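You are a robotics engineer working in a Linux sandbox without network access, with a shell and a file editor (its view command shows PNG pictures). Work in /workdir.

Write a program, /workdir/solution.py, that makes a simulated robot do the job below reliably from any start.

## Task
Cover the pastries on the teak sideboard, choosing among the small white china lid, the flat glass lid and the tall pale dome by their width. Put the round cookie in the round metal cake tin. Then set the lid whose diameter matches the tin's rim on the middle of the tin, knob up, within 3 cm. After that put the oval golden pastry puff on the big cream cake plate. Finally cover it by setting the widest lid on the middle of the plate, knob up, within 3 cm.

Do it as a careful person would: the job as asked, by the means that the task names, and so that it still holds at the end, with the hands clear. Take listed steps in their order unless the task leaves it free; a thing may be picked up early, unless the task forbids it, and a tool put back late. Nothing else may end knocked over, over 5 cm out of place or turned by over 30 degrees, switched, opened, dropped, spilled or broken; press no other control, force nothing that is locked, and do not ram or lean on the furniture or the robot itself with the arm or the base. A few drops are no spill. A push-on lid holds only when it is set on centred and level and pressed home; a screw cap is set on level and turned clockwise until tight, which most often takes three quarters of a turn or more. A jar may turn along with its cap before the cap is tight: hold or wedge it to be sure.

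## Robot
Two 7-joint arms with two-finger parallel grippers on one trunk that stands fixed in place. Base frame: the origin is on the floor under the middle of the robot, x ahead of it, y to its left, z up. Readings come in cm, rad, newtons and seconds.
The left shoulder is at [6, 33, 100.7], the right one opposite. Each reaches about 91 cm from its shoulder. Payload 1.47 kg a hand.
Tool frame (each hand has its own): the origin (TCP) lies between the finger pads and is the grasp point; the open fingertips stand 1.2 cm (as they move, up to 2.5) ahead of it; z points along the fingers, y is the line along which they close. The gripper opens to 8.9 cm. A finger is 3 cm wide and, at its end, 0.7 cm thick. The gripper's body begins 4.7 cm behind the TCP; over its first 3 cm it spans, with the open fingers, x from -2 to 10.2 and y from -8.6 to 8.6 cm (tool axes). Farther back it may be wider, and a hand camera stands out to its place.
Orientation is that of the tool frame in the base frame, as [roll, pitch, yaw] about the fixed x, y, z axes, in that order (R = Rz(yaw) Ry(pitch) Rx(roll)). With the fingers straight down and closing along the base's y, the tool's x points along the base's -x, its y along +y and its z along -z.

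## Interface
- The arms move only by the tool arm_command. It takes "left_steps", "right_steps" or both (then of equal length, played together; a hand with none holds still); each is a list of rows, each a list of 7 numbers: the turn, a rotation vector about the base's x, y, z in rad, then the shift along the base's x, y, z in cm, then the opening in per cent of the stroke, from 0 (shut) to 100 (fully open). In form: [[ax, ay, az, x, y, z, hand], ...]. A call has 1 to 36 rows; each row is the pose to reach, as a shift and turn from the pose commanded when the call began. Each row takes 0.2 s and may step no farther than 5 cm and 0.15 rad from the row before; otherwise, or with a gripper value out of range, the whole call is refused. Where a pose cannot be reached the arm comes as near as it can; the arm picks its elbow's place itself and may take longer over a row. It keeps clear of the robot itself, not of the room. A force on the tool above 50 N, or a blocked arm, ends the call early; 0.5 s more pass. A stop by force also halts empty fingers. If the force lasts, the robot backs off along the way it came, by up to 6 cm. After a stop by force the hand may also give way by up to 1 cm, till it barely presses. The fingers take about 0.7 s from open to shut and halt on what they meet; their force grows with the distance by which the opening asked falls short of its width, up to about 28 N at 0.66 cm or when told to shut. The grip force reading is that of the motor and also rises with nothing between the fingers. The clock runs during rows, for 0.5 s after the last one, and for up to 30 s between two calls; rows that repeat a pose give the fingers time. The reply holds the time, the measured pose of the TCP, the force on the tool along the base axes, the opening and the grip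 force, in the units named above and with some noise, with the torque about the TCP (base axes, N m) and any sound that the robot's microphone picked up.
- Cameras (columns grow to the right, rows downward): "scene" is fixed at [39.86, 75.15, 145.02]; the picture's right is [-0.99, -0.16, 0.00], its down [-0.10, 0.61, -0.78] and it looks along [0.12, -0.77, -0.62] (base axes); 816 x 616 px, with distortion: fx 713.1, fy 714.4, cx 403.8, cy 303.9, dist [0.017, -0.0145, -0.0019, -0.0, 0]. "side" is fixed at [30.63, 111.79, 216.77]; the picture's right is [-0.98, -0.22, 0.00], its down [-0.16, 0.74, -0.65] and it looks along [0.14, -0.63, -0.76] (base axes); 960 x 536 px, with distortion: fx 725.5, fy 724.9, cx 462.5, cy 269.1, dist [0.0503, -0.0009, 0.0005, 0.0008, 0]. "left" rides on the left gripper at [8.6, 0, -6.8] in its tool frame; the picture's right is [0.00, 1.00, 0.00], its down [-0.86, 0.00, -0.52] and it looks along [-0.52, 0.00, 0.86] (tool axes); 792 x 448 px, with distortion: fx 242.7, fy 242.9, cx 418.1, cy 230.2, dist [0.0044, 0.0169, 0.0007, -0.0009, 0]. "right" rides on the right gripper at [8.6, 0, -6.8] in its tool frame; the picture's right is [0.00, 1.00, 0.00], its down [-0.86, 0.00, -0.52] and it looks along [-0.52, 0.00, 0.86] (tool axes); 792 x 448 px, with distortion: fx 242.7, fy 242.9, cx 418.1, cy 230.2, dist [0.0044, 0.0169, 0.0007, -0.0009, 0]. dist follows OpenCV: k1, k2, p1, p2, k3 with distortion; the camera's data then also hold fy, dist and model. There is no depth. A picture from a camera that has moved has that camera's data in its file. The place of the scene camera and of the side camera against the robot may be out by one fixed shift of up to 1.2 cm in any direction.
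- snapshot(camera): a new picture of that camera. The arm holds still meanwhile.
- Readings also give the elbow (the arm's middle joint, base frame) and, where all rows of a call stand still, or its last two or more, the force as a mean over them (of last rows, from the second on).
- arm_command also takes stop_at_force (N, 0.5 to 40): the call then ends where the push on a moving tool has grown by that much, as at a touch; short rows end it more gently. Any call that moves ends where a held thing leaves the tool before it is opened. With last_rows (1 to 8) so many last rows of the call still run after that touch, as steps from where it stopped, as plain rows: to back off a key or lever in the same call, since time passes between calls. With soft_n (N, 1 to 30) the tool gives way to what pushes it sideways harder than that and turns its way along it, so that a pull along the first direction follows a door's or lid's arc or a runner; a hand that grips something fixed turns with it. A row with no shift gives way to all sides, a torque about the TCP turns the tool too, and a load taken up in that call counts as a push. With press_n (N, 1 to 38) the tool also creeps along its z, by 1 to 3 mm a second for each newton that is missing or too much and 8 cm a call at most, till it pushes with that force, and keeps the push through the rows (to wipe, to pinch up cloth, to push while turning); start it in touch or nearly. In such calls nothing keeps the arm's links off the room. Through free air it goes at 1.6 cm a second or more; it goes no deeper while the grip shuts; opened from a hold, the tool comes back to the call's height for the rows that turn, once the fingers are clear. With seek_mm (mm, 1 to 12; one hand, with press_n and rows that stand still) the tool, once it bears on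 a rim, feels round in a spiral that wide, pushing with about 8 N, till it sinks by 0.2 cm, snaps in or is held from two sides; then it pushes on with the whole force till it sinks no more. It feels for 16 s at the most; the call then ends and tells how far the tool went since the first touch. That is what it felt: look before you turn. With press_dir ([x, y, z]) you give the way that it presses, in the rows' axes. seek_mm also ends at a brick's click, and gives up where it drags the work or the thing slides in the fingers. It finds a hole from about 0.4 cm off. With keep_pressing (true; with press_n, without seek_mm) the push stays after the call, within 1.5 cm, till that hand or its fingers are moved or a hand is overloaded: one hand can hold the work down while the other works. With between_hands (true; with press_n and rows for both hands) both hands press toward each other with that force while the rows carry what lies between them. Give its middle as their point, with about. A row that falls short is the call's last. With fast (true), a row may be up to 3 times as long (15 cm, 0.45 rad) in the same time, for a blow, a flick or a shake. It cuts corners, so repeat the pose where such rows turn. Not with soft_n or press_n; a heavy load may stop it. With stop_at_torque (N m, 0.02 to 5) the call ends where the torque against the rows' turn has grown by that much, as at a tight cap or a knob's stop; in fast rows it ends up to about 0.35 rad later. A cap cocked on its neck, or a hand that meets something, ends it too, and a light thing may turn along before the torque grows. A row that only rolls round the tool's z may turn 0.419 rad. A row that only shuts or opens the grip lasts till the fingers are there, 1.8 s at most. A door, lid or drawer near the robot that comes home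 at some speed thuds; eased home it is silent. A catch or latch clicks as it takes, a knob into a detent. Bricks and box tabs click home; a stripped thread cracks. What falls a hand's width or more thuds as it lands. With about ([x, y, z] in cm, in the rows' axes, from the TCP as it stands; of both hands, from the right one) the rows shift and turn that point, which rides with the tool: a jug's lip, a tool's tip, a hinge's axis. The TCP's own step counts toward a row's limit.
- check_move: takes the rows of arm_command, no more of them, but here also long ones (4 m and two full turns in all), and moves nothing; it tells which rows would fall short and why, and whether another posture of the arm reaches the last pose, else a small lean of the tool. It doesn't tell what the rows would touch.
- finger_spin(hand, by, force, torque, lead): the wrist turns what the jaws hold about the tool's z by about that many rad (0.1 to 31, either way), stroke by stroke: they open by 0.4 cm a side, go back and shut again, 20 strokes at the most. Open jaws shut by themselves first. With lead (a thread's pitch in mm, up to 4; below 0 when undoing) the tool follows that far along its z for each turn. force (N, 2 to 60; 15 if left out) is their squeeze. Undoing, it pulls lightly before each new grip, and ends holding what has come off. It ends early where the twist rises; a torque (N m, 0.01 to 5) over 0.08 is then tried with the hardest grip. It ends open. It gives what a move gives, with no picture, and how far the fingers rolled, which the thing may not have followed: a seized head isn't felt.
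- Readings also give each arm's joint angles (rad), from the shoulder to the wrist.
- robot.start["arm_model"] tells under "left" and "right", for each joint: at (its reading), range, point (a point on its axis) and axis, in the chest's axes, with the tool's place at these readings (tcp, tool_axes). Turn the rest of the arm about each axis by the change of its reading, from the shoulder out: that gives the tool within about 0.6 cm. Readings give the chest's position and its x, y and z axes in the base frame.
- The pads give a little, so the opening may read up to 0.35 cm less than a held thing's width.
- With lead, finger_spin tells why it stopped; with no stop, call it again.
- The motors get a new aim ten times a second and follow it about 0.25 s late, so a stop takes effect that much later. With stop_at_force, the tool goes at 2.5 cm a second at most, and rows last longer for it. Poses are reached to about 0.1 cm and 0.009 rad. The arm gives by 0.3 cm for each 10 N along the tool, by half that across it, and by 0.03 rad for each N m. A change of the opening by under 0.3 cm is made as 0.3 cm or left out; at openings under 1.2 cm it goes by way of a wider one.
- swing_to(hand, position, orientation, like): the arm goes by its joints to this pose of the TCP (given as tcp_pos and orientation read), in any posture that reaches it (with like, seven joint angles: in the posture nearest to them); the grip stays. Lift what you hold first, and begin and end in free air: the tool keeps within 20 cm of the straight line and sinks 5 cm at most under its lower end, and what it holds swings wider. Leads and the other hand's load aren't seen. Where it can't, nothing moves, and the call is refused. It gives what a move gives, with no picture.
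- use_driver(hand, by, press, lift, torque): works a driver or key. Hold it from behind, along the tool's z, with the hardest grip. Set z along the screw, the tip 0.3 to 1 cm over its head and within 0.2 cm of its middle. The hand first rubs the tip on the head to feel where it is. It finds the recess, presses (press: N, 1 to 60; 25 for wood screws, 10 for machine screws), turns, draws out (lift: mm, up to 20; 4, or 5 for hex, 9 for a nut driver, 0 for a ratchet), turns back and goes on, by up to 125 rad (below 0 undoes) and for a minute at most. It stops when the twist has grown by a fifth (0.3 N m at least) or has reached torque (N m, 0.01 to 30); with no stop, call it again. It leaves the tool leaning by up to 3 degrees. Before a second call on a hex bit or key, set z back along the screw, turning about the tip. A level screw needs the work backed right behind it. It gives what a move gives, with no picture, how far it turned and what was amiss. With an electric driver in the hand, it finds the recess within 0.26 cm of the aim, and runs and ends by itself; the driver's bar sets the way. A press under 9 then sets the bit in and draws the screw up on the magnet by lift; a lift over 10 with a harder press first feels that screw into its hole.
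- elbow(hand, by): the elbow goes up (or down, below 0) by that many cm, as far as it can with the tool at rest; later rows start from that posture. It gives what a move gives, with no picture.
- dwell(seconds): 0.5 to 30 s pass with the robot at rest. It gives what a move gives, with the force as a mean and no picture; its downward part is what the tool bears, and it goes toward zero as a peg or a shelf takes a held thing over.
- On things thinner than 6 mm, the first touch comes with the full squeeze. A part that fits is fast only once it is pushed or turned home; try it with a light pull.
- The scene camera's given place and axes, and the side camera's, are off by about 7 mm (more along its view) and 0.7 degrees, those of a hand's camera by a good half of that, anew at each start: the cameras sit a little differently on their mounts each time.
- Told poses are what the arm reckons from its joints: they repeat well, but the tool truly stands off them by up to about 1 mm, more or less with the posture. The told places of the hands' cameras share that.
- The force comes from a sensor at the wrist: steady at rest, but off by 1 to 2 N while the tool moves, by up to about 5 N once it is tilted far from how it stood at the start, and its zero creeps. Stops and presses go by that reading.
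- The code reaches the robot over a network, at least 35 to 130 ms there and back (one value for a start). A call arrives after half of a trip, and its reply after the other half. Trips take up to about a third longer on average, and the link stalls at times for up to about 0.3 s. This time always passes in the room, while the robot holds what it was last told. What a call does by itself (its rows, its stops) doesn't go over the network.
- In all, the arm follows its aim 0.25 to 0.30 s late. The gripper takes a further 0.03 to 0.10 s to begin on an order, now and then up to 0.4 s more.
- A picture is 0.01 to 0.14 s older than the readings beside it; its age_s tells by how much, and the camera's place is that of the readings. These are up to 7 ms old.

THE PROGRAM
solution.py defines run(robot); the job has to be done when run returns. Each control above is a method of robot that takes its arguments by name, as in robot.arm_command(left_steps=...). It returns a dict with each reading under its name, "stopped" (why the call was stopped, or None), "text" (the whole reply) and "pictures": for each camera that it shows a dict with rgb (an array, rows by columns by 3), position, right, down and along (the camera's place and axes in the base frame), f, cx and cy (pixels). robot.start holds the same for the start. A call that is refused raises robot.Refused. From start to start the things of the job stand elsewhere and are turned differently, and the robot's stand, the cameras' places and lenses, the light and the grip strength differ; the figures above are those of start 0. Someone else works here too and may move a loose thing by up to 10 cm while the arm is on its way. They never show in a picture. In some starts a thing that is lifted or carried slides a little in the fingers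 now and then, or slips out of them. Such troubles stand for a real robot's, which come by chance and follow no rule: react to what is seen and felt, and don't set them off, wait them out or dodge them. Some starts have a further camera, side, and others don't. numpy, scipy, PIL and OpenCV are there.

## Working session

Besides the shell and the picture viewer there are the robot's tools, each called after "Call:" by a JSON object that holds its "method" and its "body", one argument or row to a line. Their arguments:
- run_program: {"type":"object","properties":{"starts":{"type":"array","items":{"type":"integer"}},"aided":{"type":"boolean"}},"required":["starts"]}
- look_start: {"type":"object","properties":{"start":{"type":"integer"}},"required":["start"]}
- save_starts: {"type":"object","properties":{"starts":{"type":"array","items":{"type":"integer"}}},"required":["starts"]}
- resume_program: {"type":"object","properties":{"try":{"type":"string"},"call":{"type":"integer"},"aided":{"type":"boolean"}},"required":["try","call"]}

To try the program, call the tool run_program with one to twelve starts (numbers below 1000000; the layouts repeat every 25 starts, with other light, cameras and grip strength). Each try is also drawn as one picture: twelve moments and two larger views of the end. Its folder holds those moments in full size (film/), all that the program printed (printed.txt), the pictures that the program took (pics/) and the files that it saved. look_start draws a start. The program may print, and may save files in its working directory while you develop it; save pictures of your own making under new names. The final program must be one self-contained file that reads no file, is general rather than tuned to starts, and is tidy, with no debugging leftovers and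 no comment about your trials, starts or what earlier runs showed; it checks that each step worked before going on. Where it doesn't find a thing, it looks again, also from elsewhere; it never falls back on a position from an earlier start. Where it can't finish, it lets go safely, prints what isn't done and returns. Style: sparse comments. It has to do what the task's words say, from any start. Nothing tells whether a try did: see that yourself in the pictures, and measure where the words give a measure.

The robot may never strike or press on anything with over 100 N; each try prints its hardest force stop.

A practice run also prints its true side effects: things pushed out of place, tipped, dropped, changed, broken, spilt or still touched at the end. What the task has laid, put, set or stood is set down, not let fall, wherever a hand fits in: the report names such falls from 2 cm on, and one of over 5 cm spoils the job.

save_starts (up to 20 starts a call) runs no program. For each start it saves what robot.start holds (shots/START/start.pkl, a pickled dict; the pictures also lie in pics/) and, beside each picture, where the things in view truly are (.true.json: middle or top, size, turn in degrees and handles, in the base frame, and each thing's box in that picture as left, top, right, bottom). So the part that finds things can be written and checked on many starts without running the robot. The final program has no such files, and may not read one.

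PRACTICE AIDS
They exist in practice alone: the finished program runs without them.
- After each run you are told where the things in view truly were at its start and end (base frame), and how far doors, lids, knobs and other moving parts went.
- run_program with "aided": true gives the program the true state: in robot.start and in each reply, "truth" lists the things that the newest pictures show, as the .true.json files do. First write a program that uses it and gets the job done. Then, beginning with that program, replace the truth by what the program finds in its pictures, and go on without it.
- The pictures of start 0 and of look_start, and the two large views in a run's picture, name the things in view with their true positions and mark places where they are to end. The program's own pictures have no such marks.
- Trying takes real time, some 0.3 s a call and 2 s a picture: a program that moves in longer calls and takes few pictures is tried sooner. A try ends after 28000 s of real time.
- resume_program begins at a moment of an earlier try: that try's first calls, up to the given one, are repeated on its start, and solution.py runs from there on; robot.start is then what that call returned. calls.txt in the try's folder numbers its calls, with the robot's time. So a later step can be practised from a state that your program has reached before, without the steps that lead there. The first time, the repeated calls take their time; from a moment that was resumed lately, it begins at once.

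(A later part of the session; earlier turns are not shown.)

View /workdir/runs/083_start6120/film.png

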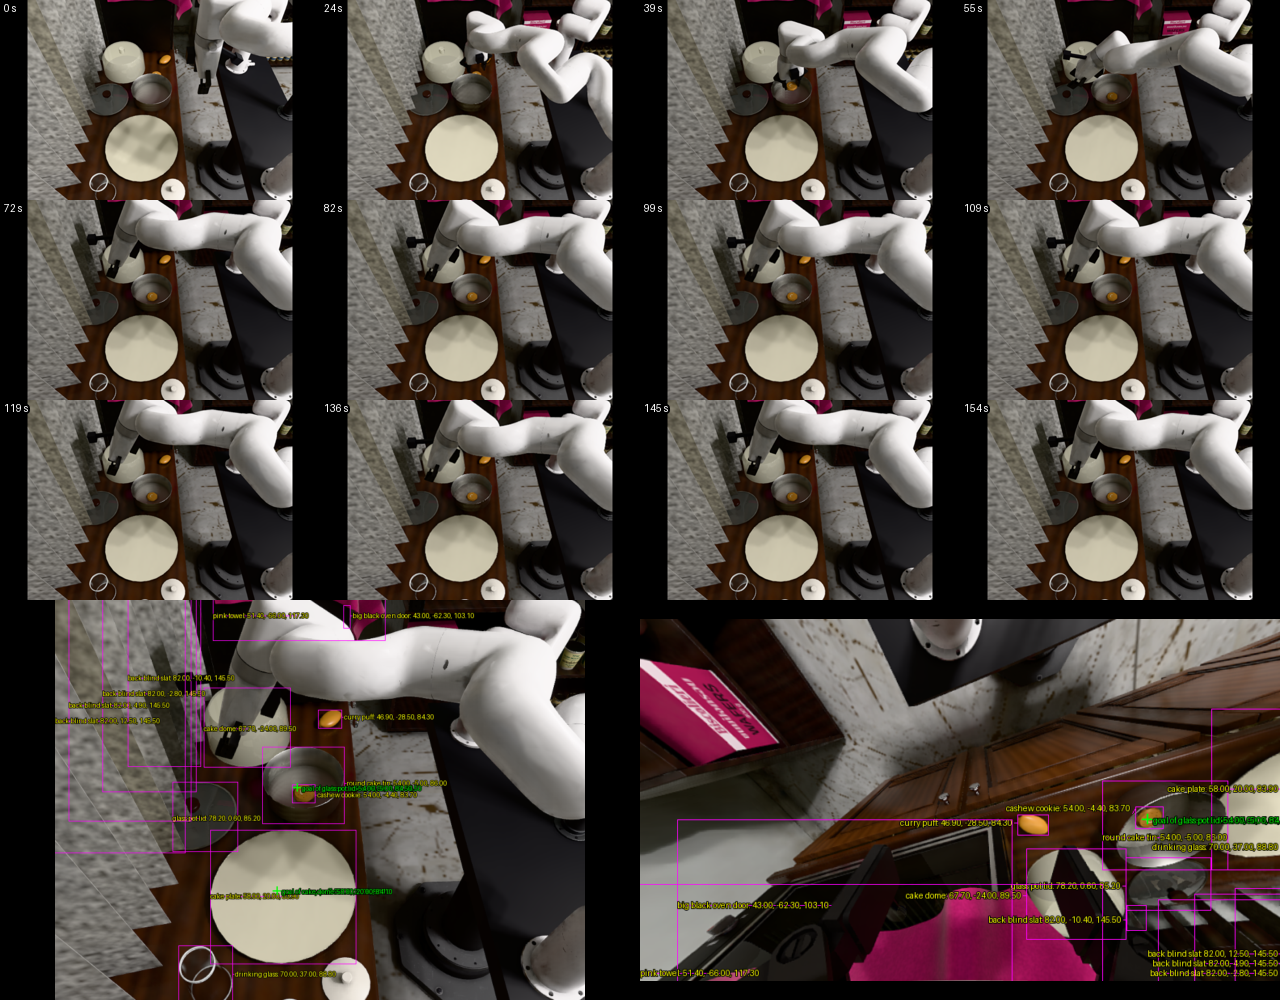

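View /workdir/runs/083_start6110/film.png

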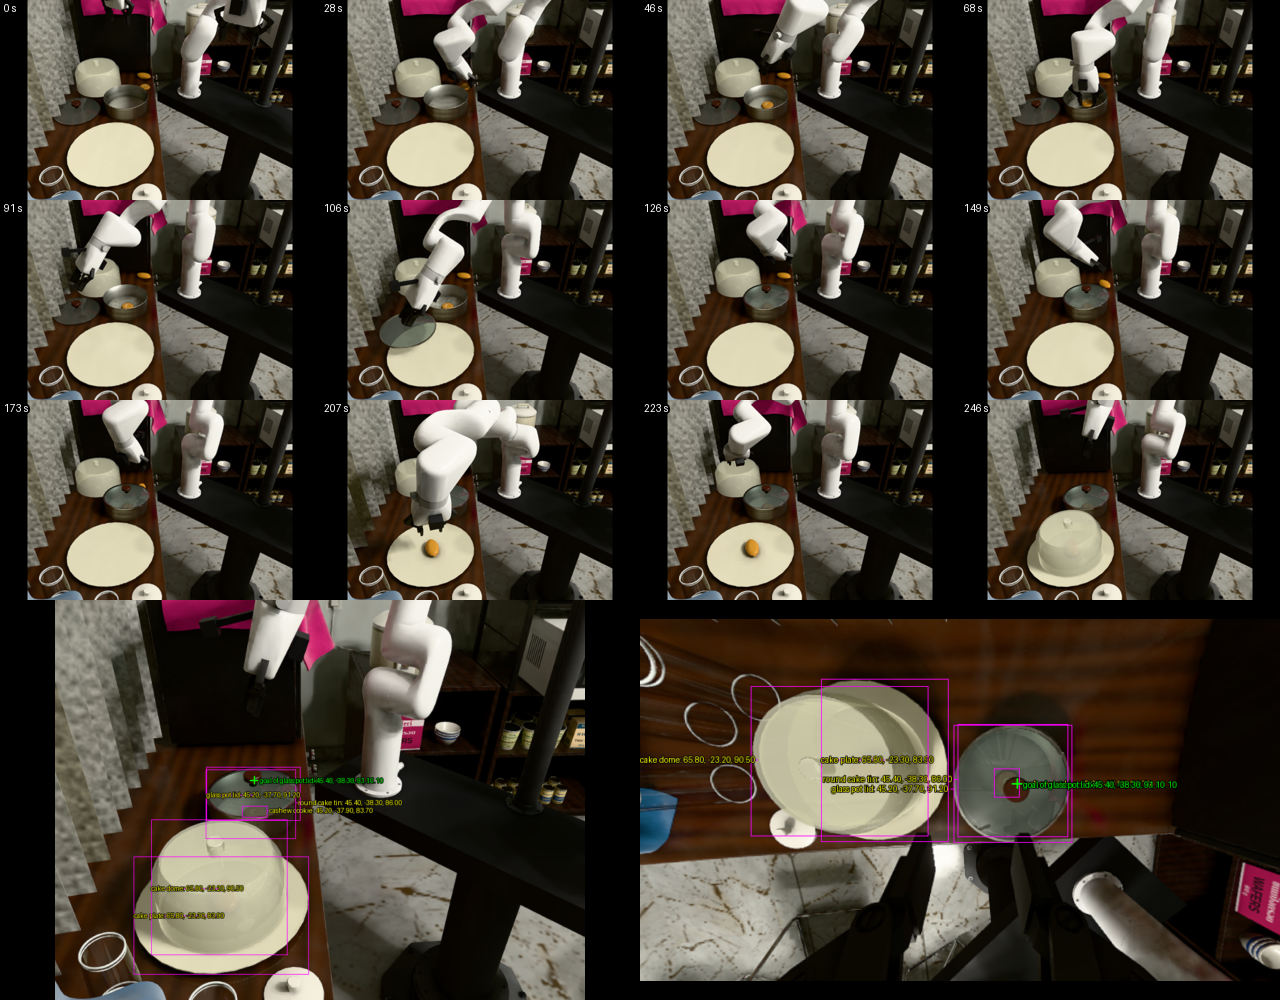

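```bash
cd /workdir && cat src/d_job.py
```

```text
@dataclass
class Grip:
    hand: str
    thing: Thing
    heading: float
    tilt: float
    roll: float
    shy: float          # from 0 for a deep grip to 1 for the very fingertips
    swing: float        # turn between taking and setting down
    short: float        # how far short of the middle it is set down, to spare reach
    aside: np.ndarray   # shift of the hover pose
    path: list          # shifts and tips by which the thing is drawn out

    def __post_init__(self):
        self.facing = self.heading + np.arctan(np.tan(self.roll) * np.sin(self.tilt))     # of the pads, seen from above
        self.span = self.thing.span(self.facing)

    def pose(self, base, tip=0):
        return tipped(self.level(base, self.heading), base, np.add(self.thing.lean, tip))

    def level(self, base, heading):
        return grip_pose(self.thing, base, self.roll, self.tilt, heading, self.span, self.shy)

    def hover(self):
        return backed_off(self.pose(self.thing.at), 6, 4) + self.aside

    def drawn_out(self):
        return [self.pose(self.thing.at + shift, tip) for shift, tip in self.path]

    def shaky(self):
        return self.span > 2.2 * self.thing.pinch[1] or abs(self.roll) > 0.15 or self.shy > 0.4


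class Job(Sight):
    def __init__(self, robot):
        super().__init__(robot)
        self.mishaps, self.trail, self.shifted = [], [], []
        self.undone = ["cookie into the tin", "matching lid on the tin", "puff onto the plate", "widest lid on the plate"]

    def in_place(self, thing, vessel):
        if thing.lost or vessel.lost:
            return False
        off = thing.at - vessel.seat(thing)
        room = 2.0 if thing.knob else vessel.radius - thing.radius if vessel.height > 3 else 4.0
        return np.hypot(*off[:2]) < room and abs(off[2]) < 1 and np.hypot(*thing.lean) < 0.15

    def arch(self, thing, start, goal):
        """Heights over the straight way, at the SHARES, at which the thing clears what is beneath even if it slides in the fingers."""
        if goal[2] == TOP:
            return 1.2 * SHARES
        solids = self.solids(thing)[len(FURNITURE):] * [1, 1, 1, 1, 1, 1, 1, 0]
        points = np.linspace(start, goal + 0 * start, 41, axis=-2)
        beneath = np.stack([level < thing.radius + 1.5 for level, _ in self.room.gaps(points, solids)], -1)
        ground = np.where(beneath, solids[:, 2] + solids[:, 5], TOP + 0.8).max(-1)
        steps = maximum_filter1d(ground, 11, mode="nearest") - points[..., 2]
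        clearance = (2.6 if thing.knob else 1.6) + thing.radius * np.sin(np.hypot(*thing.lean))
        return np.concatenate([steps[..., ::5], ground[..., -1:] - goal[2]], -1) + clearance

    def way_out(self, thing, goal):
        """Shifts of the thing's base, and how it is tipped there, by which it is drawn out from what hems it in.

        A lid under the blind cannot be lifted far, so its near edge is raised to pass over the plate's rim.
        """
        solids, raised, start = self.solids(thing), 1.05 * UP[:3], thing.at + 2.6 * UP[:3]
        if goal[2] == TOP:
            return [(0 * raised if thing.knob else raised, 0)]

        def under_blind(places):
            return self.room.from_base(places)[..., 0] + thing.radius - FURNITURE[0, 0]

        roofed = thing.height < 3 and under_blind(start) > 0
        fixed = np.arange(len(solids)) < len(FURNITURE)
        bottoms, tops = solids[:, 2] - solids[:, 5], solids[:, 2] + solids[:, 5]
        beside = (tops > start[2] - (0.6 if roofed else 2.4)) & (bottoms < start[2] + thing.height)
        above = fixed & (bottoms < start[2] + thing.height + 10)
        if thing.flat() or any(level < thing.radius - 1 for level, _ in self.room.gaps(thing.at, solids[beside & ~fixed])):
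            return [(raised, 0), (start - thing.at, 0)]

        def places(trials):
            return start + bundle(trials[..., ::2], trials[..., 1::2], 0)

        def cost(trials):
            stops = np.concatenate([places(0 * trials[:, :2]), places(trials), np.tile(goal, (len(trials), 1, 1))], 1)
            points = np.linspace(stops[:, 1:], stops[:, :-1], 10, endpoint=False, axis=2)
            gaps = np.stack([level for level, _ in self.room.gaps(points, solids)], -1) - thing.radius
            close = np.maximum(0, 2.5 - gaps) ** 2 + 10 * np.maximum(0, 0.5 - gaps)
            tight = close[:, :2][..., beside].reshape(len(trials), 20, -1)
            cramped = (np.maximum(0, [[6], [14]] - (gaps[:, :2, 0][..., above] + thing.radius)) * [[0.6], [0.25]]) ** 2
            brink = np.maximum(0, thing.radius + 5 - self.room.from_base(stops[:, 1:3])[..., 0]) ** 2
            return ((tight.max(1) + tight.mean(1)).sum(1) + 3 * close[:, 1, 0][:, above].sum(1) + cramped.sum((1, 2))
                    + close[:, 2][..., above].max(1).sum(1) + 0.4 * self.arch(thing, stops[:, 2], goal).mean(1)
                    + 0.5 * brink.sum(1) + 0.15 * np.linalg.norm(np.diff(stops[:, :3], axis=1), axis=-1).sum(1))

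        stops = places(search(cost, [-5, -5, -18, -18], [5, 5, 18, 18], usual=0, size=256, rounds=6)[0])
        tips = roofed * np.clip(0.22 - 0.04 * under_blind(stops), 0, 0.3)
        shifts = stops - thing.at + np.outer(thing.radius * np.sin(tips), UP[:3])
        return [(raised, 0), *zip(shifts, np.outer(tips, self.room.turn[:2, 1])), (shifts[-1], 0)]

    def way_over(self, grip, pose, start, goal):
        """From a pose that holds the thing at `start`: the poses along its arch, on the goal, and drawn back."""
        toward = (self.arms[grip.hand].points[0] - goal) * [1, 1, 0]
        down = grip.level(goal + np.multiply.outer(grip.short, toward / np.linalg.norm(toward)), grip.heading + grip.swing)
        way = [pose + share * (down - pose) + rise * UP for share, rise in zip(SHARES, self.arch(grip.thing, start, goal))]
        return [*way, down, backed_off(down, 5, 5)]

    def plan_grip(self, hand, thing, goal, path, size):
        """The best way for this hand to take the thing and to set it down, with its cost."""
        solids = np.r_[self.solids(thing), self.parked(other(hand))]
        easy, here = self.bearing(hand, thing.at), self.pose(hand)
        tilts, roll, liking = ((0, 1.35), 0, 0.8) if thing.knob else ((-0.65, 1.0), 0.25, 0)
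        if thing.flat():
            tilts, roll = (-0.5, 0.5), 0

        def grips(trials):
            return Grip(hand, thing, *trials.T[:6], bundle(*trials.T[6:], 0, 0, 0, 0), path)

        def cost(trials):
            grip = grips(trials)
            keys = [grip.hover(), grip.pose(thing.at), *grip.drawn_out()]
            keys += self.way_over(grip, keys[-1], thing.at + path[-1][0], goal)
            length, width = thing.pinch[:2]
            slant = (length ** 2 - width ** 2) * np.sin(2 * (grip.facing - thing.yaw)) * 2 / grip.span ** 2
            by_corners = (thing.flat() and goal[2] > TOP) * ramp(np.abs(grip.tilt), 0.11, 0.19)
            unease = ((8 if thing.knob else 20 if roll else 150) * (grip.tilt - liking) ** 2 + 30 * by_corners + 300 * grip.roll ** 2
                      + np.abs(grip.swing) + 6 * grip.short ** 2 + 0.15 * (grip.aside ** 2).sum(-1) + np.abs(grip.heading - here[5])
                      + 100 * slant ** 2 + 8 * (grip.span - 2 * width) + 20 * grip.shy + 8 * self.screened(thing, eye_of(keys[0])))
            return self.strain(hand, np.stack(keys, 1), thing.opening(grip.facing), solids, True, thing.margin) + unease

        best, value = search(cost, [easy - 3, tilts[0], -roll, 0, -1.7, 0, -5, -5],
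                             [easy + 3, tilts[1], roll, bool(thing.knob), 1.7, thing.leeway(), 5, 5],
                             [easy if thing.knob else np.nan, np.nan, np.nan, 0, self.bearing(hand, goal) - easy, 0, 0, 0], size, rounds=6)
        return grips(best), value

    def choose_grip(self, thing, goal):
        """Plan for the hand at work; search harder, and for the other hand, while no good plan is found."""
        plans, path = [], self.way_out(thing, goal)
        for hand, size, good in ((self.hand, 96, 25), (other(self.hand), 96, 40), (self.hand, 400, 60), (other(self.hand), 400, 0)):
            grip, value = self.plan_grip(hand, thing, goal, path, size)
            plans.append((value + 12 * (hand != self.hand) + 20 * self.mishaps.count((hand, thing)), value, grip))
            rank, value, grip = min(plans, key=lambda plan: plan[0])
            if rank < good:
                break
        return grip, value

    def clearing(self, thing):
        """The most open spot nearby to which the thing could slide; for a flat one, where a hand can stand upright."""
        solids, shares = self.solids(thing), np.linspace(0, 1, 8)[:, None]
        standing = (solids[:, 2] - solids[:, 5] < thing.at[2] + thing.height) & (solids[:, 2] + solids[:, 5] > thing.at[2] + 0.5)

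        def crowding(trials):
            places = thing.at + shares * bundle(*trials.T[:2], 0)[:, None]
            gaps = np.stack([level for level, _ in self.room.gaps(places, solids)], -1)
            scrape = np.maximum(0, np.minimum(gaps[:, 0], thing.radius + 1) - gaps.min(1))[:, standing]
            brink = np.maximum(0, thing.radius + 3.5 - self.room.from_base(places[:, -1])[:, 0])
            cost = (np.maximum(0, thing.radius + 8 - gaps[:, -1]) ** 2).sum(1) + 100 * (scrape.sum(1) + brink)
            if thing.flat():
                upright = grip_pose(thing, places[:, -1], 0, 0.1, trials[:, 2], thing.span(0), 0)[:, None]
                cost += 2 * np.min([self.strain(hand, upright, thing.opening(0), solids, lead_in=True) for hand in HANDS], 0, initial=40)
            return cost + np.linalg.norm(trials[:, :2], axis=1)

        return np.append(thing.at[:2] + search(crowding, [-12, -12, -2.5], [12, 12, 2.5], size=192)[0][:2], TOP)

    def draw_out(self, thing, goal):
        """Slide a pastry that the fingers cannot get round to the goal, with shut fingertips on its top."""
        solids, shift, spot = self.solids(thing), (goal - thing.at) * [1, 1, 0], thing.at + [0, 0, thing.height]

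        def poses(trials):
            touch = backed_off(bundle(*spot, 0, *trials.T), fingertip(0), 1.5 * np.abs(np.sin(trials[:, :1])))
            touch[:, :2] += (1.5 * np.sign(trials[:, 0]) * np.cos(trials[:, 0]))[:, None] * bundle(np.cos(trials[:, 1]), np.sin(trials[:, 1]))
            end = touch + np.r_[shift, 0, 0, 0]
            return np.stack([backed_off(touch, 3, 4), touch + 2.5 * UP, touch, end, backed_off(end, 3, 5)], 1)

        plans = {hand: search(lambda trials: self.strain(hand, poses(trials), 0, np.r_[solids, self.parked(other(hand))], True),
                              [0, -3], [1.1, 3], size=48) for hand in HANDS}
        hand = min(HANDS, key=lambda hand: plans[hand][1] + 15 * (hand != self.hand))
        if plans[hand][1] > HOPELESS:
            raise Stuck(f"the {thing.name} is out of reach")
        hover, above, touch, end, clear = poses(plans[hand][0][None])[0]
        self.take_up(hand)
        self.asked[hand] = 0
        self.travel(hand, hover)
        if self.move(hand, [above, touch - UP], stride=0.4, stop_at_force=3) and self.pose(hand)[2] < touch[2] + 2:
            self.move(hand, self.pose(hand) + end - touch, stride=0.6, press_n=3, press_dir=[0, 0, -1])
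            thing.at = goal
        self.move(hand, [self.pose(hand) + 2 * UP, backed_off(self.pose(hand), 3, 5)])

    def approach(self, grip):
        """Bring the open fingers round the thing, looking at each stage; False if anything there has moved."""
        hand, thing = grip.hand, grip.thing
        place, yaw = thing.at, thing.yaw
        self.take_up(hand)
        self.asked[hand] = float(thing.opening(grip.facing))
        self.travel(hand, grip.hover())
        views = self.views()
        self.look_again(thing, views[0])

        def undisturbed(leeway):
            turned = thing.oval and abs(wrap(2 * (thing.yaw - yaw))) > 0.45
            return not thing.lost and not turned and np.linalg.norm(thing.at - place) < leeway

        if self.check_others(thing, views) > 1 or not undisturbed(1.2):
            return False
        clear = not self.move(hand, backed_off(grip.pose(thing.at), 2, 1), stop_at_force=8)
        self.look_again(thing, self.view(hand))
        if clear and undisturbed(1.5):
            place, clear = thing.at, self.settle(grip)
            views = self.views()
            self.check_others(thing, views)
            if self.check(thing, views[:1]) < 0.7 and clear:
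                thing.at = place
                return True
        if not clear:
            self.mishaps.append((hand, thing))
            thing.margin = min(thing.margin + 0.3, 0.6)
        self.move(hand, backed_off(self.pose(hand), 4, 4))
        return False

    def settle(self, grip):
        """Lower the fingers round the thing; for a flat one, so far that they rest on the top once they are closed."""
        hand, thing = grip.hand, grip.thing
        pose = grip.pose(thing.at)
        if not thing.flat():
            self.move(hand, [backed_off(pose, 2, 1), pose], stride=0.5, stop_at_force=5)
            return np.linalg.norm((self.pose(hand) - pose)[:3]) < 0.4
        growth = fingertip(grip.span) - fingertip(self.gap(hand))
        self.move(hand, [backed_off(pose, 2, 1), pose + 0.8 * UP], stride=0.5, stop_at_force=5)
        self.move(hand, pose - 0.7 * UP, stride=0.2, stop_at_force=3)
        touch = self.pose(hand)
        return touch[2] < pose[2] - growth + 0.45 and not self.move(hand, touch + (growth - 0.14) * UP)

    def holds(self, grip):
        return 1.1 * grip.thing.pinch[1] < self.gap(grip.hand) < grip.span + 0.8 and self.squeeze(grip.hand) > 1.6

    def pinch(self, grip):
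        """Close on a brittle pastry until it is held with about 10 N.

        Each step aims straight at a firm hold, since jaws that stall at a feeble touch may snap shut.
        """
        hand, thing = grip.hand, grip.thing
        gap = thing.span(grip.facing) + 0.1
        while gap > 1.1 * thing.pinch[1]:
            self.set_gap(hand, gap)
            force = self.squeeze(hand)
            if force > 5.5:
                return
            step = (JAW_STEP + thing.give * gap) * (1 - force / 8)
            if step < JAW_STEP:
                self.set_gap(hand, gap + 0.8)     # a fine step needs a run-up
            gap -= step

    def carry(self, grip, keys, stride):
        """Take the held thing through the key poses, noting the way, and go on if it only shifts in the fingers."""
        hand, way = grip.hand, between(np.vstack([self.pose(grip.hand), keys]), stride, 0.13)
        while len(way):
            stopped = self.move(hand, way, stride=1.2 * stride)
            passed = self.nearest(hand, way) + 1 if stopped else len(way)
            self.trail, way = [*self.trail, *way[:passed]], way[passed:]
            if self.holds(grip) and self.squeeze(hand) < 3:
                self.set_gap(hand, self.asked[hand] - JAW_STEP)
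            if not self.holds(grip):
                raise Stuck(f"the {grip.thing.name} slipped out")
            if stopped and "left the tool" not in stopped:
                raise Stuck(stopped)
        grip.thing.at = self.held_at(grip)

    def lift(self, grip):
        self.held, self.trail = grip, [self.pose(grip.hand)]
        if grip.thing.knob:
            self.set_gap(grip.hand, 0)
        else:
            self.pinch(grip)
        if not self.holds(grip):
            raise Stuck(f"the fingers missed the {grip.thing.name}")
        keys = grip.drawn_out()
        self.carry(grip, keys[:1], 0.5)
        self.carry(grip, keys, 1.5)

    def cross(self, grip, goal):
        """Carry the held thing to just over the goal, turning as suits best now; gives the height for setting it down."""
        solids, pose, start = self.solids(grip.thing), self.pose(grip.hand), self.held_at(grip)
        turned = pose[5] - grip.heading

        def cost(trials):
            grip.swing, grip.short = trials.T
            keys = np.stack(self.way_over(grip, pose, start, goal), 1)
            return self.strain(grip.hand, keys, grip.span + 1, solids) + np.abs(grip.swing - turned) + 6 * grip.short ** 2

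        (grip.swing, grip.short), value = search(cost, [turned - 1.7, 0], [turned + 1.7, grip.thing.leeway()], size=32)
        if value > HOPELESS:
            raise Stuck(f"the place for the {grip.thing.name} is out of reach")
        *way, down, _ = self.way_over(grip, pose, start, goal)
        self.carry(grip, way, 3)
        return down[2]

    def deliver(self, grip, vessel):
        for _ in range(4):
            level = self.cross(grip, vessel.seat(grip.thing))
            if self.check(vessel, self.views()) < 0.8 and self.lower(grip, level):
                return
        vessel.lost = True
        raise Stuck(f"the {grip.thing.name} does not come to rest on the {vessel.name}")

    def lower(self, grip, level):
        """Go down until the held thing is borne; False if that is not felt with the hand at about this level.

        With a flat thing the hand stops just short, since fingertips that land tighten their grip.
        """
        hand, flat, (force, creep) = grip.hand, grip.thing.flat(), (4.5, 0.2) if grip.thing.knob else (2, 0.07)
        for height, stride, push in ((1.8, 0.5, force + 2.5), (0.45, 2.5 * creep, force + 0.5), (0.25 if flat else -1, creep, force)):
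            pose = self.pose(hand)
            touched = self.move(hand, pose + (level + height - pose[2]) * UP, stride=stride, stop_at_force=push)
            if not self.holds(grip):
                return True
        return (touched or flat) and self.pose(hand)[2] < level + 1.6

    def release(self):
        grip, self.held = self.held, None
        hand, thing = grip.hand, grip.thing
        thing.yaw += self.pose(hand)[5] - grip.heading
        thing.at, thing.lean, thing.lost, thing.fell = self.held_at(grip), (0, 0), True, not self.holds(grip)
        self.set_gap(hand, max(self.gap(hand), 2 * thing.pinch[1]) + (2.0 if thing.knob else 1.0))
        pose = self.pose(hand)
        self.move(hand, [backed_off(pose, 2, 1), backed_off(pose, 5, 5)])

    def held_at(self, grip):
        pose = self.pose(grip.hand)
        return pose[:3] - grip_pose(grip.thing, np.zeros(3), *pose[3:], grip.span, grip.shy)[:3]

    def put_back(self):
        """After a mishap: take what is still held back along its way, and set it down where it was."""
        grip = self.held
        if self.holds(grip):
            self.move(grip.hand, [*self.trail[:0:-1], self.trail[0] + 1.8 * UP], stride=1.5)
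            self.lower(grip, self.trail[0][2])
        self.release()

    def try_once(self, thing, vessel):
        """Carry the thing to the vessel or, if it cannot be held well where it lies, only into the open."""
        goal, direct, solids = vessel.seat(thing), True, self.solids(thing)
        grip, cost = self.choose_grip(thing, goal)
        awkward = (grip.shaky() or thing.flat() and cost > 40) and self.shifted.count(thing) < 2
        if (awkward or cost > HOPELESS) and thing.at[2] < TOP + 1.5:
            spot = self.clearing(thing)
            if np.linalg.norm(spot - thing.at) > 2:
                shifting, shifting_cost = self.choose_grip(thing, spot)
                if cost > HOPELESS or shifting_cost < cost + 30:
                    goal, direct, grip, cost = spot, False, shifting, shifting_cost
        if cost > HOPELESS:
            if direct or thing.knob:
                raise Stuck(f"the {thing.name} is out of reach")
            self.draw_out(thing, goal)
        elif self.approach(grip):
            if np.abs(self.solids(thing) - solids).max() > 1:
                grip.path = self.way_out(thing, goal)
            self.lift(grip)
            if direct:
                self.deliver(grip, vessel)
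            else:
                self.lower(grip, self.cross(grip, goal))
                self.shifted.append(thing)
            self.release()

    def bring(self, thing, vessel):
        """Put the thing in or on the vessel, and see that it is there. If it fell there, it is set down anew."""
        for tries_left in range(11, -1, -1):
            for item in (vessel, thing):
                if item.lost and not self.seek(item):
                    raise Stuck(f"the {item.name} is nowhere to be seen")
            if self.in_place(thing, vessel) and not (thing.fell and tries_left > 3):
                return
            if not tries_left:
                raise Stuck(f"the {thing.name} could not be brought to the {vessel.name}")
            try:
                self.try_once(thing, vessel)
            except Stuck as trouble:
                print(f"Trying again: {trouble}")
                self.mishaps.append((self.hand, thing))
                if self.held:
                    self.put_back()
                else:
                    self.seek(thing)
            views = self.views()
            thing.lost = not self.find(thing, views)
            if not thing.lost:
                self.check(thing, views[:1])     # the hand's camera is the nearest, and has the last word
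            self.check_others(thing, views)

    def do(self):
        self.survey()
        cookie, puff, tin, plate, *lids = self.things
        lids = [lid for lid in lids if lid.width]
        if len(lids) < 2 or not tin.width:
            raise Stuck("the tin and the lids could not be measured")
        fitting, widest = min(lids, key=lambda lid: abs(lid.width - tin.width)), max(lids, key=lambda lid: lid.width)
        if fitting is widest or abs(fitting.width - tin.width) > 2:
            raise Stuck("no lid of the tin's width is to be seen")
        steps = [(cookie, tin), (fitting, tin), (puff, plate), (widest, plate)]
        for thing, vessel in steps:
            self.bring(thing, vessel)
            self.undone.pop(0)
        self.undone = ["the last check of both lids"]
        self.watch(self.room.to_base(MIDDLE), 38)
        views = self.views()
        for lid, vessel in steps[1::2]:
            lid.lost = not self.find(lid, views)
            self.bring(lid, vessel)


def run(robot):
    job = Job(robot)
    try:
        job.do()
    except (Stuck, robot.Refused) as trouble:
        if job.held:
            job.put_back()
        print(f"Stopped: {trouble}. Not done: {'; '.join(job.undone)}.")
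```

```bash
cd /workdir && cat src/b_view.py src/c_sight.py
```

```text
def ramp(value, low, high):
    return np.clip((value - low) / (high - low), 0, 1)


def white_balance(picture):
    """Gains that take a camera's colour cast off the room's plain surfaces, leaving the warm light."""
    pixels = np.array(picture["rgb"][::4, ::4], float).reshape(-1, 3)
    level = pixels.max(1)
    plain = pixels[(level > 70) & (level < 235) & (pixels.min(1) > 0.62 * level)]
    return np.float32([1.02, 1, 0.93] / np.median(plain / plain[:, 1:2], axis=0) if len(plain) > 500 else [1, 1, 1])


def surfaces(colour):
    """How much each pixel looks like each kind of surface, from 0 to 1."""
    red, green, blue = cv2.split(colour)
    level = np.maximum(np.maximum(red, green), blue) + 8
    reddish, yellowish = (red - green) / level, (green - blue) / level
    plain = ramp(np.abs(reddish + yellowish), 0.46, 0.32) * ramp(np.abs(reddish), 0.22, 0.12)
    return {"golden": ramp(yellowish - reddish, -0.08, 0) * ramp(reddish + yellowish, 0.38, 0.48) * ramp(green, 12, 26),
            "wood": ramp(reddish, 0.14, 0.26) * ramp(yellowish - reddish, 0.1, 0) * ramp(yellowish, 0, 0.1),
            "pink": ramp(reddish, 0.35, 0.55) * ramp(yellowish, -0.05, -0.15) * ramp(red, 40, 70),
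            "blue": ramp(reddish + yellowish, -0.25, -0.4) * ramp(reddish, -0.05, -0.15) * ramp(blue, 30, 50),
            "black": ramp(level, 90, 50),
            "pale": plain * ramp(green, 70, 130),
            "grey": plain * ramp(green, 18, 36) * (1 - 0.7 * ramp(green, 140, 190))}


def across(edges, spread, count):
    """Points [probe, offset, xyz] on both sides of straight edges."""
    start, end, way_out = np.reshape(edges, (-1, 3, 1, 1, 3)).swapaxes(0, 1)
    offsets = spread * np.array([[-1], [-2.5], [1], [2.5]])
    return (start + np.linspace(0, 1, count)[:, None, None] * (end - start) + offsets * way_out).reshape(-1, 4, 3)


def outline(rings, states, eye, offsets, count):
    """Points [state, probe, offset, xyz] across the silhouette of a thing. A state is place, yaw, lean and scale."""
    turn = tipping(states[:, 4:6]) @ Rotation.from_euler("z", states[:, 3:4]).as_matrix()
    x, y, z = np.einsum("nab,na->bn", turn, eye - states[:, :3])[..., None, None]
    angles = np.arange(count)[:, None] * 2 * np.pi / count
    cos, sin, rings = np.cos(angles), np.sin(angles), np.array(rings, float)
    slope = ((rings[:, 0] - x) * cos - y * sin + rings[:, 1]) / np.maximum(z - rings[:, 2], 0.5)
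    shift, radius, height = np.moveaxis(rings[slope.argmax(-1)], -1, 0)[..., None]
    radius = radius * states[:, 6, None, None] + offsets
    local = bundle(shift + radius * cos, radius * sin, height).reshape(len(states), -1, 3)
    return (states[:, None, :3] + local @ turn.swapaxes(1, 2)).reshape(*radius.shape, 3)


class View:
    """One picture, freed of its distortion. What cannot be seen in it is NaN, and counts neither for nor against a match."""

    def __init__(self, picture, gains):
        lens = np.array([[picture["f"], 0, picture["cx"]], [0, picture.get("fy", picture["f"]), picture["cy"]], [0, 0, 1]])
        rgb, dist = np.array(picture["rgb"], np.float32) * gains, np.array(picture.get("dist", np.zeros(5)), float)
        straight = cv2.initUndistortRectifyMap(lens, dist, None, lens, rgb.shape[1::-1], cv2.CV_32FC1)
        colour = cv2.remap(cv2.GaussianBlur(rgb, (0, 0), 0.7), *straight, cv2.INTER_LINEAR, borderValue=(np.nan,) * 3)
        self.eye, self.focal = np.array(picture["position"], float), picture["f"]
        self.matrix = lens @ [picture[axis] for axis in ("right", "down", "along")]
        self.kinds, self.shades = surfaces(colour), colour[..., ::2] + 10

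    def blank(self, middles, radii):
        height, width = self.shades.shape[:2]
        rows, columns = np.mgrid[2:height:4, 2:width:4]
        rays = (bundle(columns, rows, 1) @ np.linalg.inv(self.matrix).T).astype(np.float32)
        rays /= np.linalg.norm(rays, axis=-1, keepdims=True)
        middles = (middles - self.eye).astype(np.float32)
        tangents = (middles ** 2).sum(1) - radii ** 2
        blocked = (rays @ middles[tangents > 4].T > np.sqrt(tangents[tangents > 4])).any(-1)
        self.shades[cv2.resize(blocked.astype(np.uint8), (width, height), interpolation=cv2.INTER_NEAREST) > 0] = np.nan

    def pixels(self, points):
        image = (points - self.eye) @ self.matrix.T
        return np.clip(image[..., :2] / np.maximum(image[..., 2:], 0.1), -9999, 9999).astype(np.float32)

    def layer(self, kind, rivals=()):
        """What is needed to match one kind of surface, without the things that could be mistaken for it."""
        layer = np.dstack([self.shades, self.kinds[kind], self.kinds["wood"] * (1 - self.kinds[kind])])
        for thing in rivals:
            rim = self.pixels(outline(thing.rings, thing.state()[None], self.eye, np.array([0.4]), 24)[0, :, 0])
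            cv2.fillConvexPoly(layer, cv2.convexHull(rim.astype(np.int32)), (np.nan,) * 4)
        return layer

    def probe(self, layer, points):
        """For points [trial, probe, offset] across edges: the contrast, the kind and wood inside, and the kind outside."""
        pixels = self.pixels(points.reshape(len(points), -1, 3))
        values = cv2.remap(layer, pixels, None, cv2.INTER_LINEAR, borderValue=(np.nan,) * 4)
        inner, outer = np.moveaxis(values.reshape(*points.shape[:2], 2, -1, 4), (2, 4), (0, 1))
        level = np.maximum(inner[:2], outer[:2])
        step = np.abs(inner[:2] - outer[:2]) / np.maximum(level[..., :1], level[..., -1:])
        return step.max(0), inner[2], inner[3], outer[2]

    def match(self, layer, points):
        """From 1 where the kind of surface ends at these edges, to below 0 where bare wood shows instead."""
        contrast, own, wood, _ = self.probe(layer, points)
        return np.nan_to_num(ramp(contrast, 0.1, 0.6) * own - 0.7 * wood).mean((1, 2))

    def likeness(self, layer, thing, states, slack=0):
        """How well the thing is seen in each state; with a slack of some cm the match is rough and quick."""
        pixel = np.linalg.norm(states[:, :3].mean(0) - self.eye) / self.focal

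        def points(rings, count):
            spread = np.array([slack]) if slack else max(1.5 * pixel, 0.085 + 0.015 * rings[0][1]) * np.array([1, 2.5])
            return outline(rings, states, self.eye, np.r_[-spread, spread], count // 3 if slack else count)

        rim = self.match(layer, points(thing.rings, 48))
        if not thing.knob:
            return rim
        contrast, own, _, around = self.probe(layer, points([(0, thing.knob[0], thing.pinch[2])], 24))
        if thing.colour == "grey":      # the knob on the glass is dark; the others show only faintly
            return 0.6 * rim + 0.4 * np.nan_to_num(ramp(contrast, 0.1, 0.6) * around - own).mean((1, 2))
        return 0.85 * rim + 0.4 * np.nan_to_num(ramp(contrast, 0.02, 0.1) * own * around).mean((1, 2))


class Sight(Body):
    """Finds the room and the things in it."""

    def __init__(self, robot):
        super().__init__(robot)
        self.cameras = [camera for camera in robot.start["pictures"] if camera not in HANDS]
        self.gains = {camera: white_balance(picture) for camera, picture in robot.start["pictures"].items()}
        self.errors = {camera: np.zeros(3) for camera in self.gains}
        self.trust, self.held = dict.fromkeys(HANDS, 0.4), None

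    def view(self, camera, picture=None):
        view = View(picture or self.robot.snapshot(camera=camera)["pictures"][camera], self.gains[camera])
        if camera in HANDS:
            if self.trust[camera] < 0.85 and not self.held:
                self.align_with_fingers(camera, view)
            view.eye += tool_axes(self.pose(camera)) @ self.errors[camera]
        else:
            view.eye += self.errors[camera]
        for hand in HANDS:
            middles, radii = self.bulk(hand)
            view.blank(middles, radii + (0.1 if hand == camera else 1))
        return view

    def align_with_fingers(self, hand, view):
        """Learn how a hand's camera sits on its mount from where it sees the fingers."""
        pose, gap, layer = self.pose(hand), self.gap(hand), view.layer("black")
        finger = across(FINGER, 0.075, 5) + [0, gap / 2, fingertip(gap)]
        points = np.r_[finger, finger * [1, -1, 1]]

        def cost(errors):
            return 0.02 * (errors ** 2).sum(1) - view.match(layer, (points - errors[:, None, None]) @ tool_axes(pose).T + pose[:3])

        error, value = search(cost, [-1.3] * 3, [1.3] * 3, size=192, rounds=7)
        if -value > self.trust[hand]:
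            self.errors[hand], self.trust[hand] = error, -value

    def align_with_things(self, camera, view):
        """Learn the error of a fixed camera from the things that a hand's camera has placed."""
        layers = {thing: view.layer(thing.colour) for thing in self.things if thing.at is not None}

        def cost(errors, slack):
            shifts = np.c_[errors, np.zeros((len(errors), 4))]
            return -sum(view.likeness(layer, thing, thing.state() - shifts, slack) for thing, layer in layers.items())

        rough, _ = search(lambda errors: cost(errors, 0.9), [-3.5] * 3, [3.5] * 3)
        self.errors[camera], _ = search(lambda errors: cost(errors, 0), rough - 1.5, rough + 1.5, size=64, rounds=5)
        view.eye += self.errors[camera]

    def find_room(self, views):
        """Match the furniture's edges; a trial gives the sideboard's middle, and its heading in degrees."""
        layers = [(view, view.layer(kind), edges) for view in views for kind, edges in LANDMARKS.items()]

        def cost(trials, spread, count):
            turns = Rotation.from_euler("z", -trials[:, 2:], degrees=True).as_matrix()[:, None]
            middles = bundle(trials[:, 0], trials[:, 1], TOP)[:, None, None]
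            return -sum(len(edges) * view.match(layer, (across(edges, spread, count) - MIDDLE) @ turns + middles)
                        for view, layer, edges in layers)

        def refined(trial, spread):
            reach = spread * np.array([6, 9, 7])
            return search(lambda trials: cost(trials, spread, 10), trial - reach, trial + reach, trial)

        if self.room:
            rough = [np.array([*self.room.to_base(MIDDLE)[:2], np.degrees(self.room.heading)])]
        else:
            grid = np.mgrid[35:90:3.0, -55:56:5, -66:67:4].reshape(3, -1).T
            rough = peaks(grid, cost(grid, 2.5, 4), 10, [7, 7, 7])
        best, _ = min((refined(trial, 1) for trial in rough), key=lambda fit: fit[1])
        best, _ = refined(best, 0.3)
        heading = np.radians(best[2])
        self.room = Room(*best[:2] - Rotation.from_euler("z", heading).apply(MIDDLE)[:2], heading)

    def resting(self, thing, trials):
        """The states in which the thing comes to rest at these places: level, or leaning on another thing.

        The heights and leans of the trials are corrections, which count only where it may lie askew.
        """
        rests, radius = np.zeros((len(trials), 7)), thing.radius
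        for under in self.things:
            if (thing.pinch and not under.lost and under not in (thing, self.held and self.held.thing)
                    and under.radius > max(4, 0.8 * radius) and (thing.at is None or under.at[2] < thing.at[2] + 0.5)):
                x, y = (under.at[:2] - trials[:, :2]).T
                away, rise = np.hypot(x, y) + 1e-6, under.seat(thing)[2] - TOP
                hollow = thing.height > 3
                pivot = (away ** 2 + radius ** 2 - under.radius ** 2) / (2 * away) if hollow else away - under.radius
                slope = np.where(pivot < 0, 0, np.minimum(rise / (radius + np.abs(pivot)), 0.8))
                height, angle = np.where(pivot < 0, rise, radius * slope), np.arcsin(slope)
                higher = (pivot < (0.9 * radius if thing.knob else 0)) & (height > rests[:, 2])
                rests[higher] = bundle(0, 0, height, 0, angle * y / away, -angle * x / away, 0)[higher]
        states = trials + rests + [0, 0, TOP, 0, 0, 0, 0]
        level = (np.hypot(rests[:, 4], rests[:, 5]) == 0) & (not thing.tumbled())
        states[level] -= trials[level] * [0, 0, 1, 0, 1, 1, 0]
        states[:, 2] = np.maximum(states[:, 2], TOP + radius * np.sin(np.hypot(states[:, 4], states[:, 5])))
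        return states

    def guesses(self, thing):
        """Trials spread over the sideboard, or round the thing's last place."""
        yaws = np.arange(4 if thing.oval else 1) * np.pi / 4
        depth, along, yaw = (part.ravel() for part in np.meshgrid(np.arange(2, 46), np.arange(88), yaws))
        trials = np.c_[self.room.to_base(bundle(depth, along, 0)), bundle(yaw, 0, 0, 1)]
        return trials if thing.lost else trials[np.linalg.norm(trials[:, :2] - thing.at[:2], axis=1) < 12]

    def fit(self, thing, views, measure=False):
        """The state in which the thing is seen best, how well, and how well it is seen at its last place."""
        alike = [thing.colour] if thing.colour == "golden" or thing.tumbled() else ["grey", "pale"]
        rivals = [item for item in self.things if item is not thing and not item.lost and not item.floor
                  and (item.colour in alike or self.held and item is self.held.thing)]
        layers = [view.layer(thing.colour, rivals) for view in views]

        def cost(trials, slack=0):
            states = self.resting(thing, trials)
            seen = np.array([view.likeness(layer, thing, states, slack) for view, layer in zip(views, layers)])
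            walls = self.room.gaps(states[:, :3] + [0, 0, thing.height], self.room.furniture[:2])
            buried = sum((upright < 0) * np.maximum(0, thing.radius - 2.5 - level) for level, upright in walls)
            return ((trials * [0, 0, 0.1, 0, 1, 1, 0]) ** 2).sum(1) + 0.1 * buried - (seen * np.abs(seen)).sum(0)

        def refined(trial):
            leaning = self.resting(thing, trial[None] + [0, 0, 0, 0, 0.01, 0, 0])[0, 4:6].any()
            reach = np.array([1.5, 1.5, 2 * leaning, 0.5 * thing.oval, 0.2 * leaning, 0.2 * leaning, 0.08 * measure])
            return search(cost, trial - reach, trial + reach, trial, size=8 * np.count_nonzero(reach) ** 2 + 16, rounds=6)

        fits, before, doubt = [], 0, np.array([0.35, 0.35, 0, 0, 0, 0, 0])
        if thing.at is not None:
            last = thing.state() * [1, 1, 0, 1, 0, 0, 1]
            last[4:6] = 0 if thing.lost else thing.lean - self.resting(thing, last[None])[0, 4:6]
            fits, before = [refined(last)], search(cost, last - doubt, last + doubt, size=16, rounds=1)[1]
            if thing.lost and thing.tumbled():
                reach = np.array([10, 10, 1, 0, 0.4, 0.4, 0])
                fits.append(refined(search(lambda trials: cost(trials, 0.7), last - reach, last + reach, size=768)[0]))
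        if thing.lost or fits[0][1] > -0.3 * len(views):
            trials = self.guesses(thing)
            if len(trials):
                fits += map(refined, peaks(trials, cost(trials, 0.45 + 0.05 * thing.radius), 4, [2.5, 2.5]))
        best, value = min(fits, key=lambda fit: fit[1])
        return self.resting(thing, best[None])[0], *np.sqrt(np.maximum(0, [-value, -before]))

    def find(self, thing, views, measure=False):
        """Update where the thing lies, and if asked its width; False if it is not seen."""
        state, clearness, _ = self.fit(thing, views, measure)
        if clearness > SEEN:
            thing.settle(state)
            if measure:
                thing.width = 2 * thing.rings[0][1] * state[6]
        return clearness > SEEN

    def screened(self, thing, eyes):
        """Whether a tall thing stands between this one and each eye."""
        rays = np.linspace(eyes, thing.at + [0, 0, thing.height], 40, axis=-2)
        tall = [item.solids()[0] for item in self.things if item is not thing and item.at is not None and item.height > 3]
        return np.any([outside(*gaps).min(-1) < 0.8 for gaps in self.room.gaps(rays, np.reshape(tall, (-1, 8)))], 0)

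    def look_again(self, thing, view):
        thing.lost = not (self.find(thing, [view]) or self.screened(thing, view.eye))

    def check(self, thing, views):
        """Update the place of a thing that may be half hidden, but only if it is seen better elsewhere; gives its shift."""
        (state, clearness, before), place = self.fit(thing, views), thing.at
        least, lead = (0.2, 0.1) if len(views) > 1 and thing.colour == "grey" else (0.45, 0.2)
        if clearness > max(least, before + lead):
            thing.settle(state)
        return np.linalg.norm(thing.at - place)

    def check_others(self, thing, views):
        """Check all other things that lie in the open; gives the largest shift."""
        known, shifts = [item for item in self.things if not item.lost], [0]
        for item in known:
            hidden = any(cover.at[2] + cover.height > item.at[2] + item.height
                         and np.linalg.norm((cover.at - item.at)[:2]) < cover.radius - 2 for cover in known)
            if item is not thing and not hidden:
                shifts.append(self.check(item, views))
        return max(shifts)

    def views(self):
        return [self.view(camera) for camera in (self.hand, *self.cameras)]

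    def seek(self, thing, measure=False):
        """Look for a thing over the whole sideboard, from one place after another."""
        thing.lost = True
        stations = [] if thing.at is None else [np.append(self.room.from_base(thing.at)[:2], TOP)]
        for station in stations + [MIDDLE + shift for shift in ([0, 0, 0], [0, -20, 0], [0, 25, 0], [12, -5, 0])]:
            try:
                self.watch(self.room.to_base(station), 34)
            except Stuck:
                continue
            if self.find(thing, self.views(), measure):
                return True
        return False

    def survey(self):
        """Find the room and the things in the first pictures, then measure them from above."""
        first = {camera: self.view(camera, picture) for camera, picture in self.robot.start["pictures"].items()}
        self.find_room(first.values())
        for thing in reversed(self.things):
            self.find(thing, first.values())
        middle = np.mean([thing.at for thing in self.things if thing.floor and not thing.lost] or [self.room.to_base(MIDDLE)], 0)
        self.hand = min(HANDS, key=lambda hand: np.linalg.norm(middle - self.arms[hand].points[0]))
        self.watch(self.room.to_base(MIDDLE), 38)
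        above = self.view(self.hand)
        missing = [thing for thing in reversed(self.things) if not self.find(thing, [above], measure=True)]
        for camera in self.cameras:
            self.align_with_things(camera, first[camera])
        self.find_room([above, *first.values()])
        for thing in missing:
            self.seek(thing, measure=True)
```

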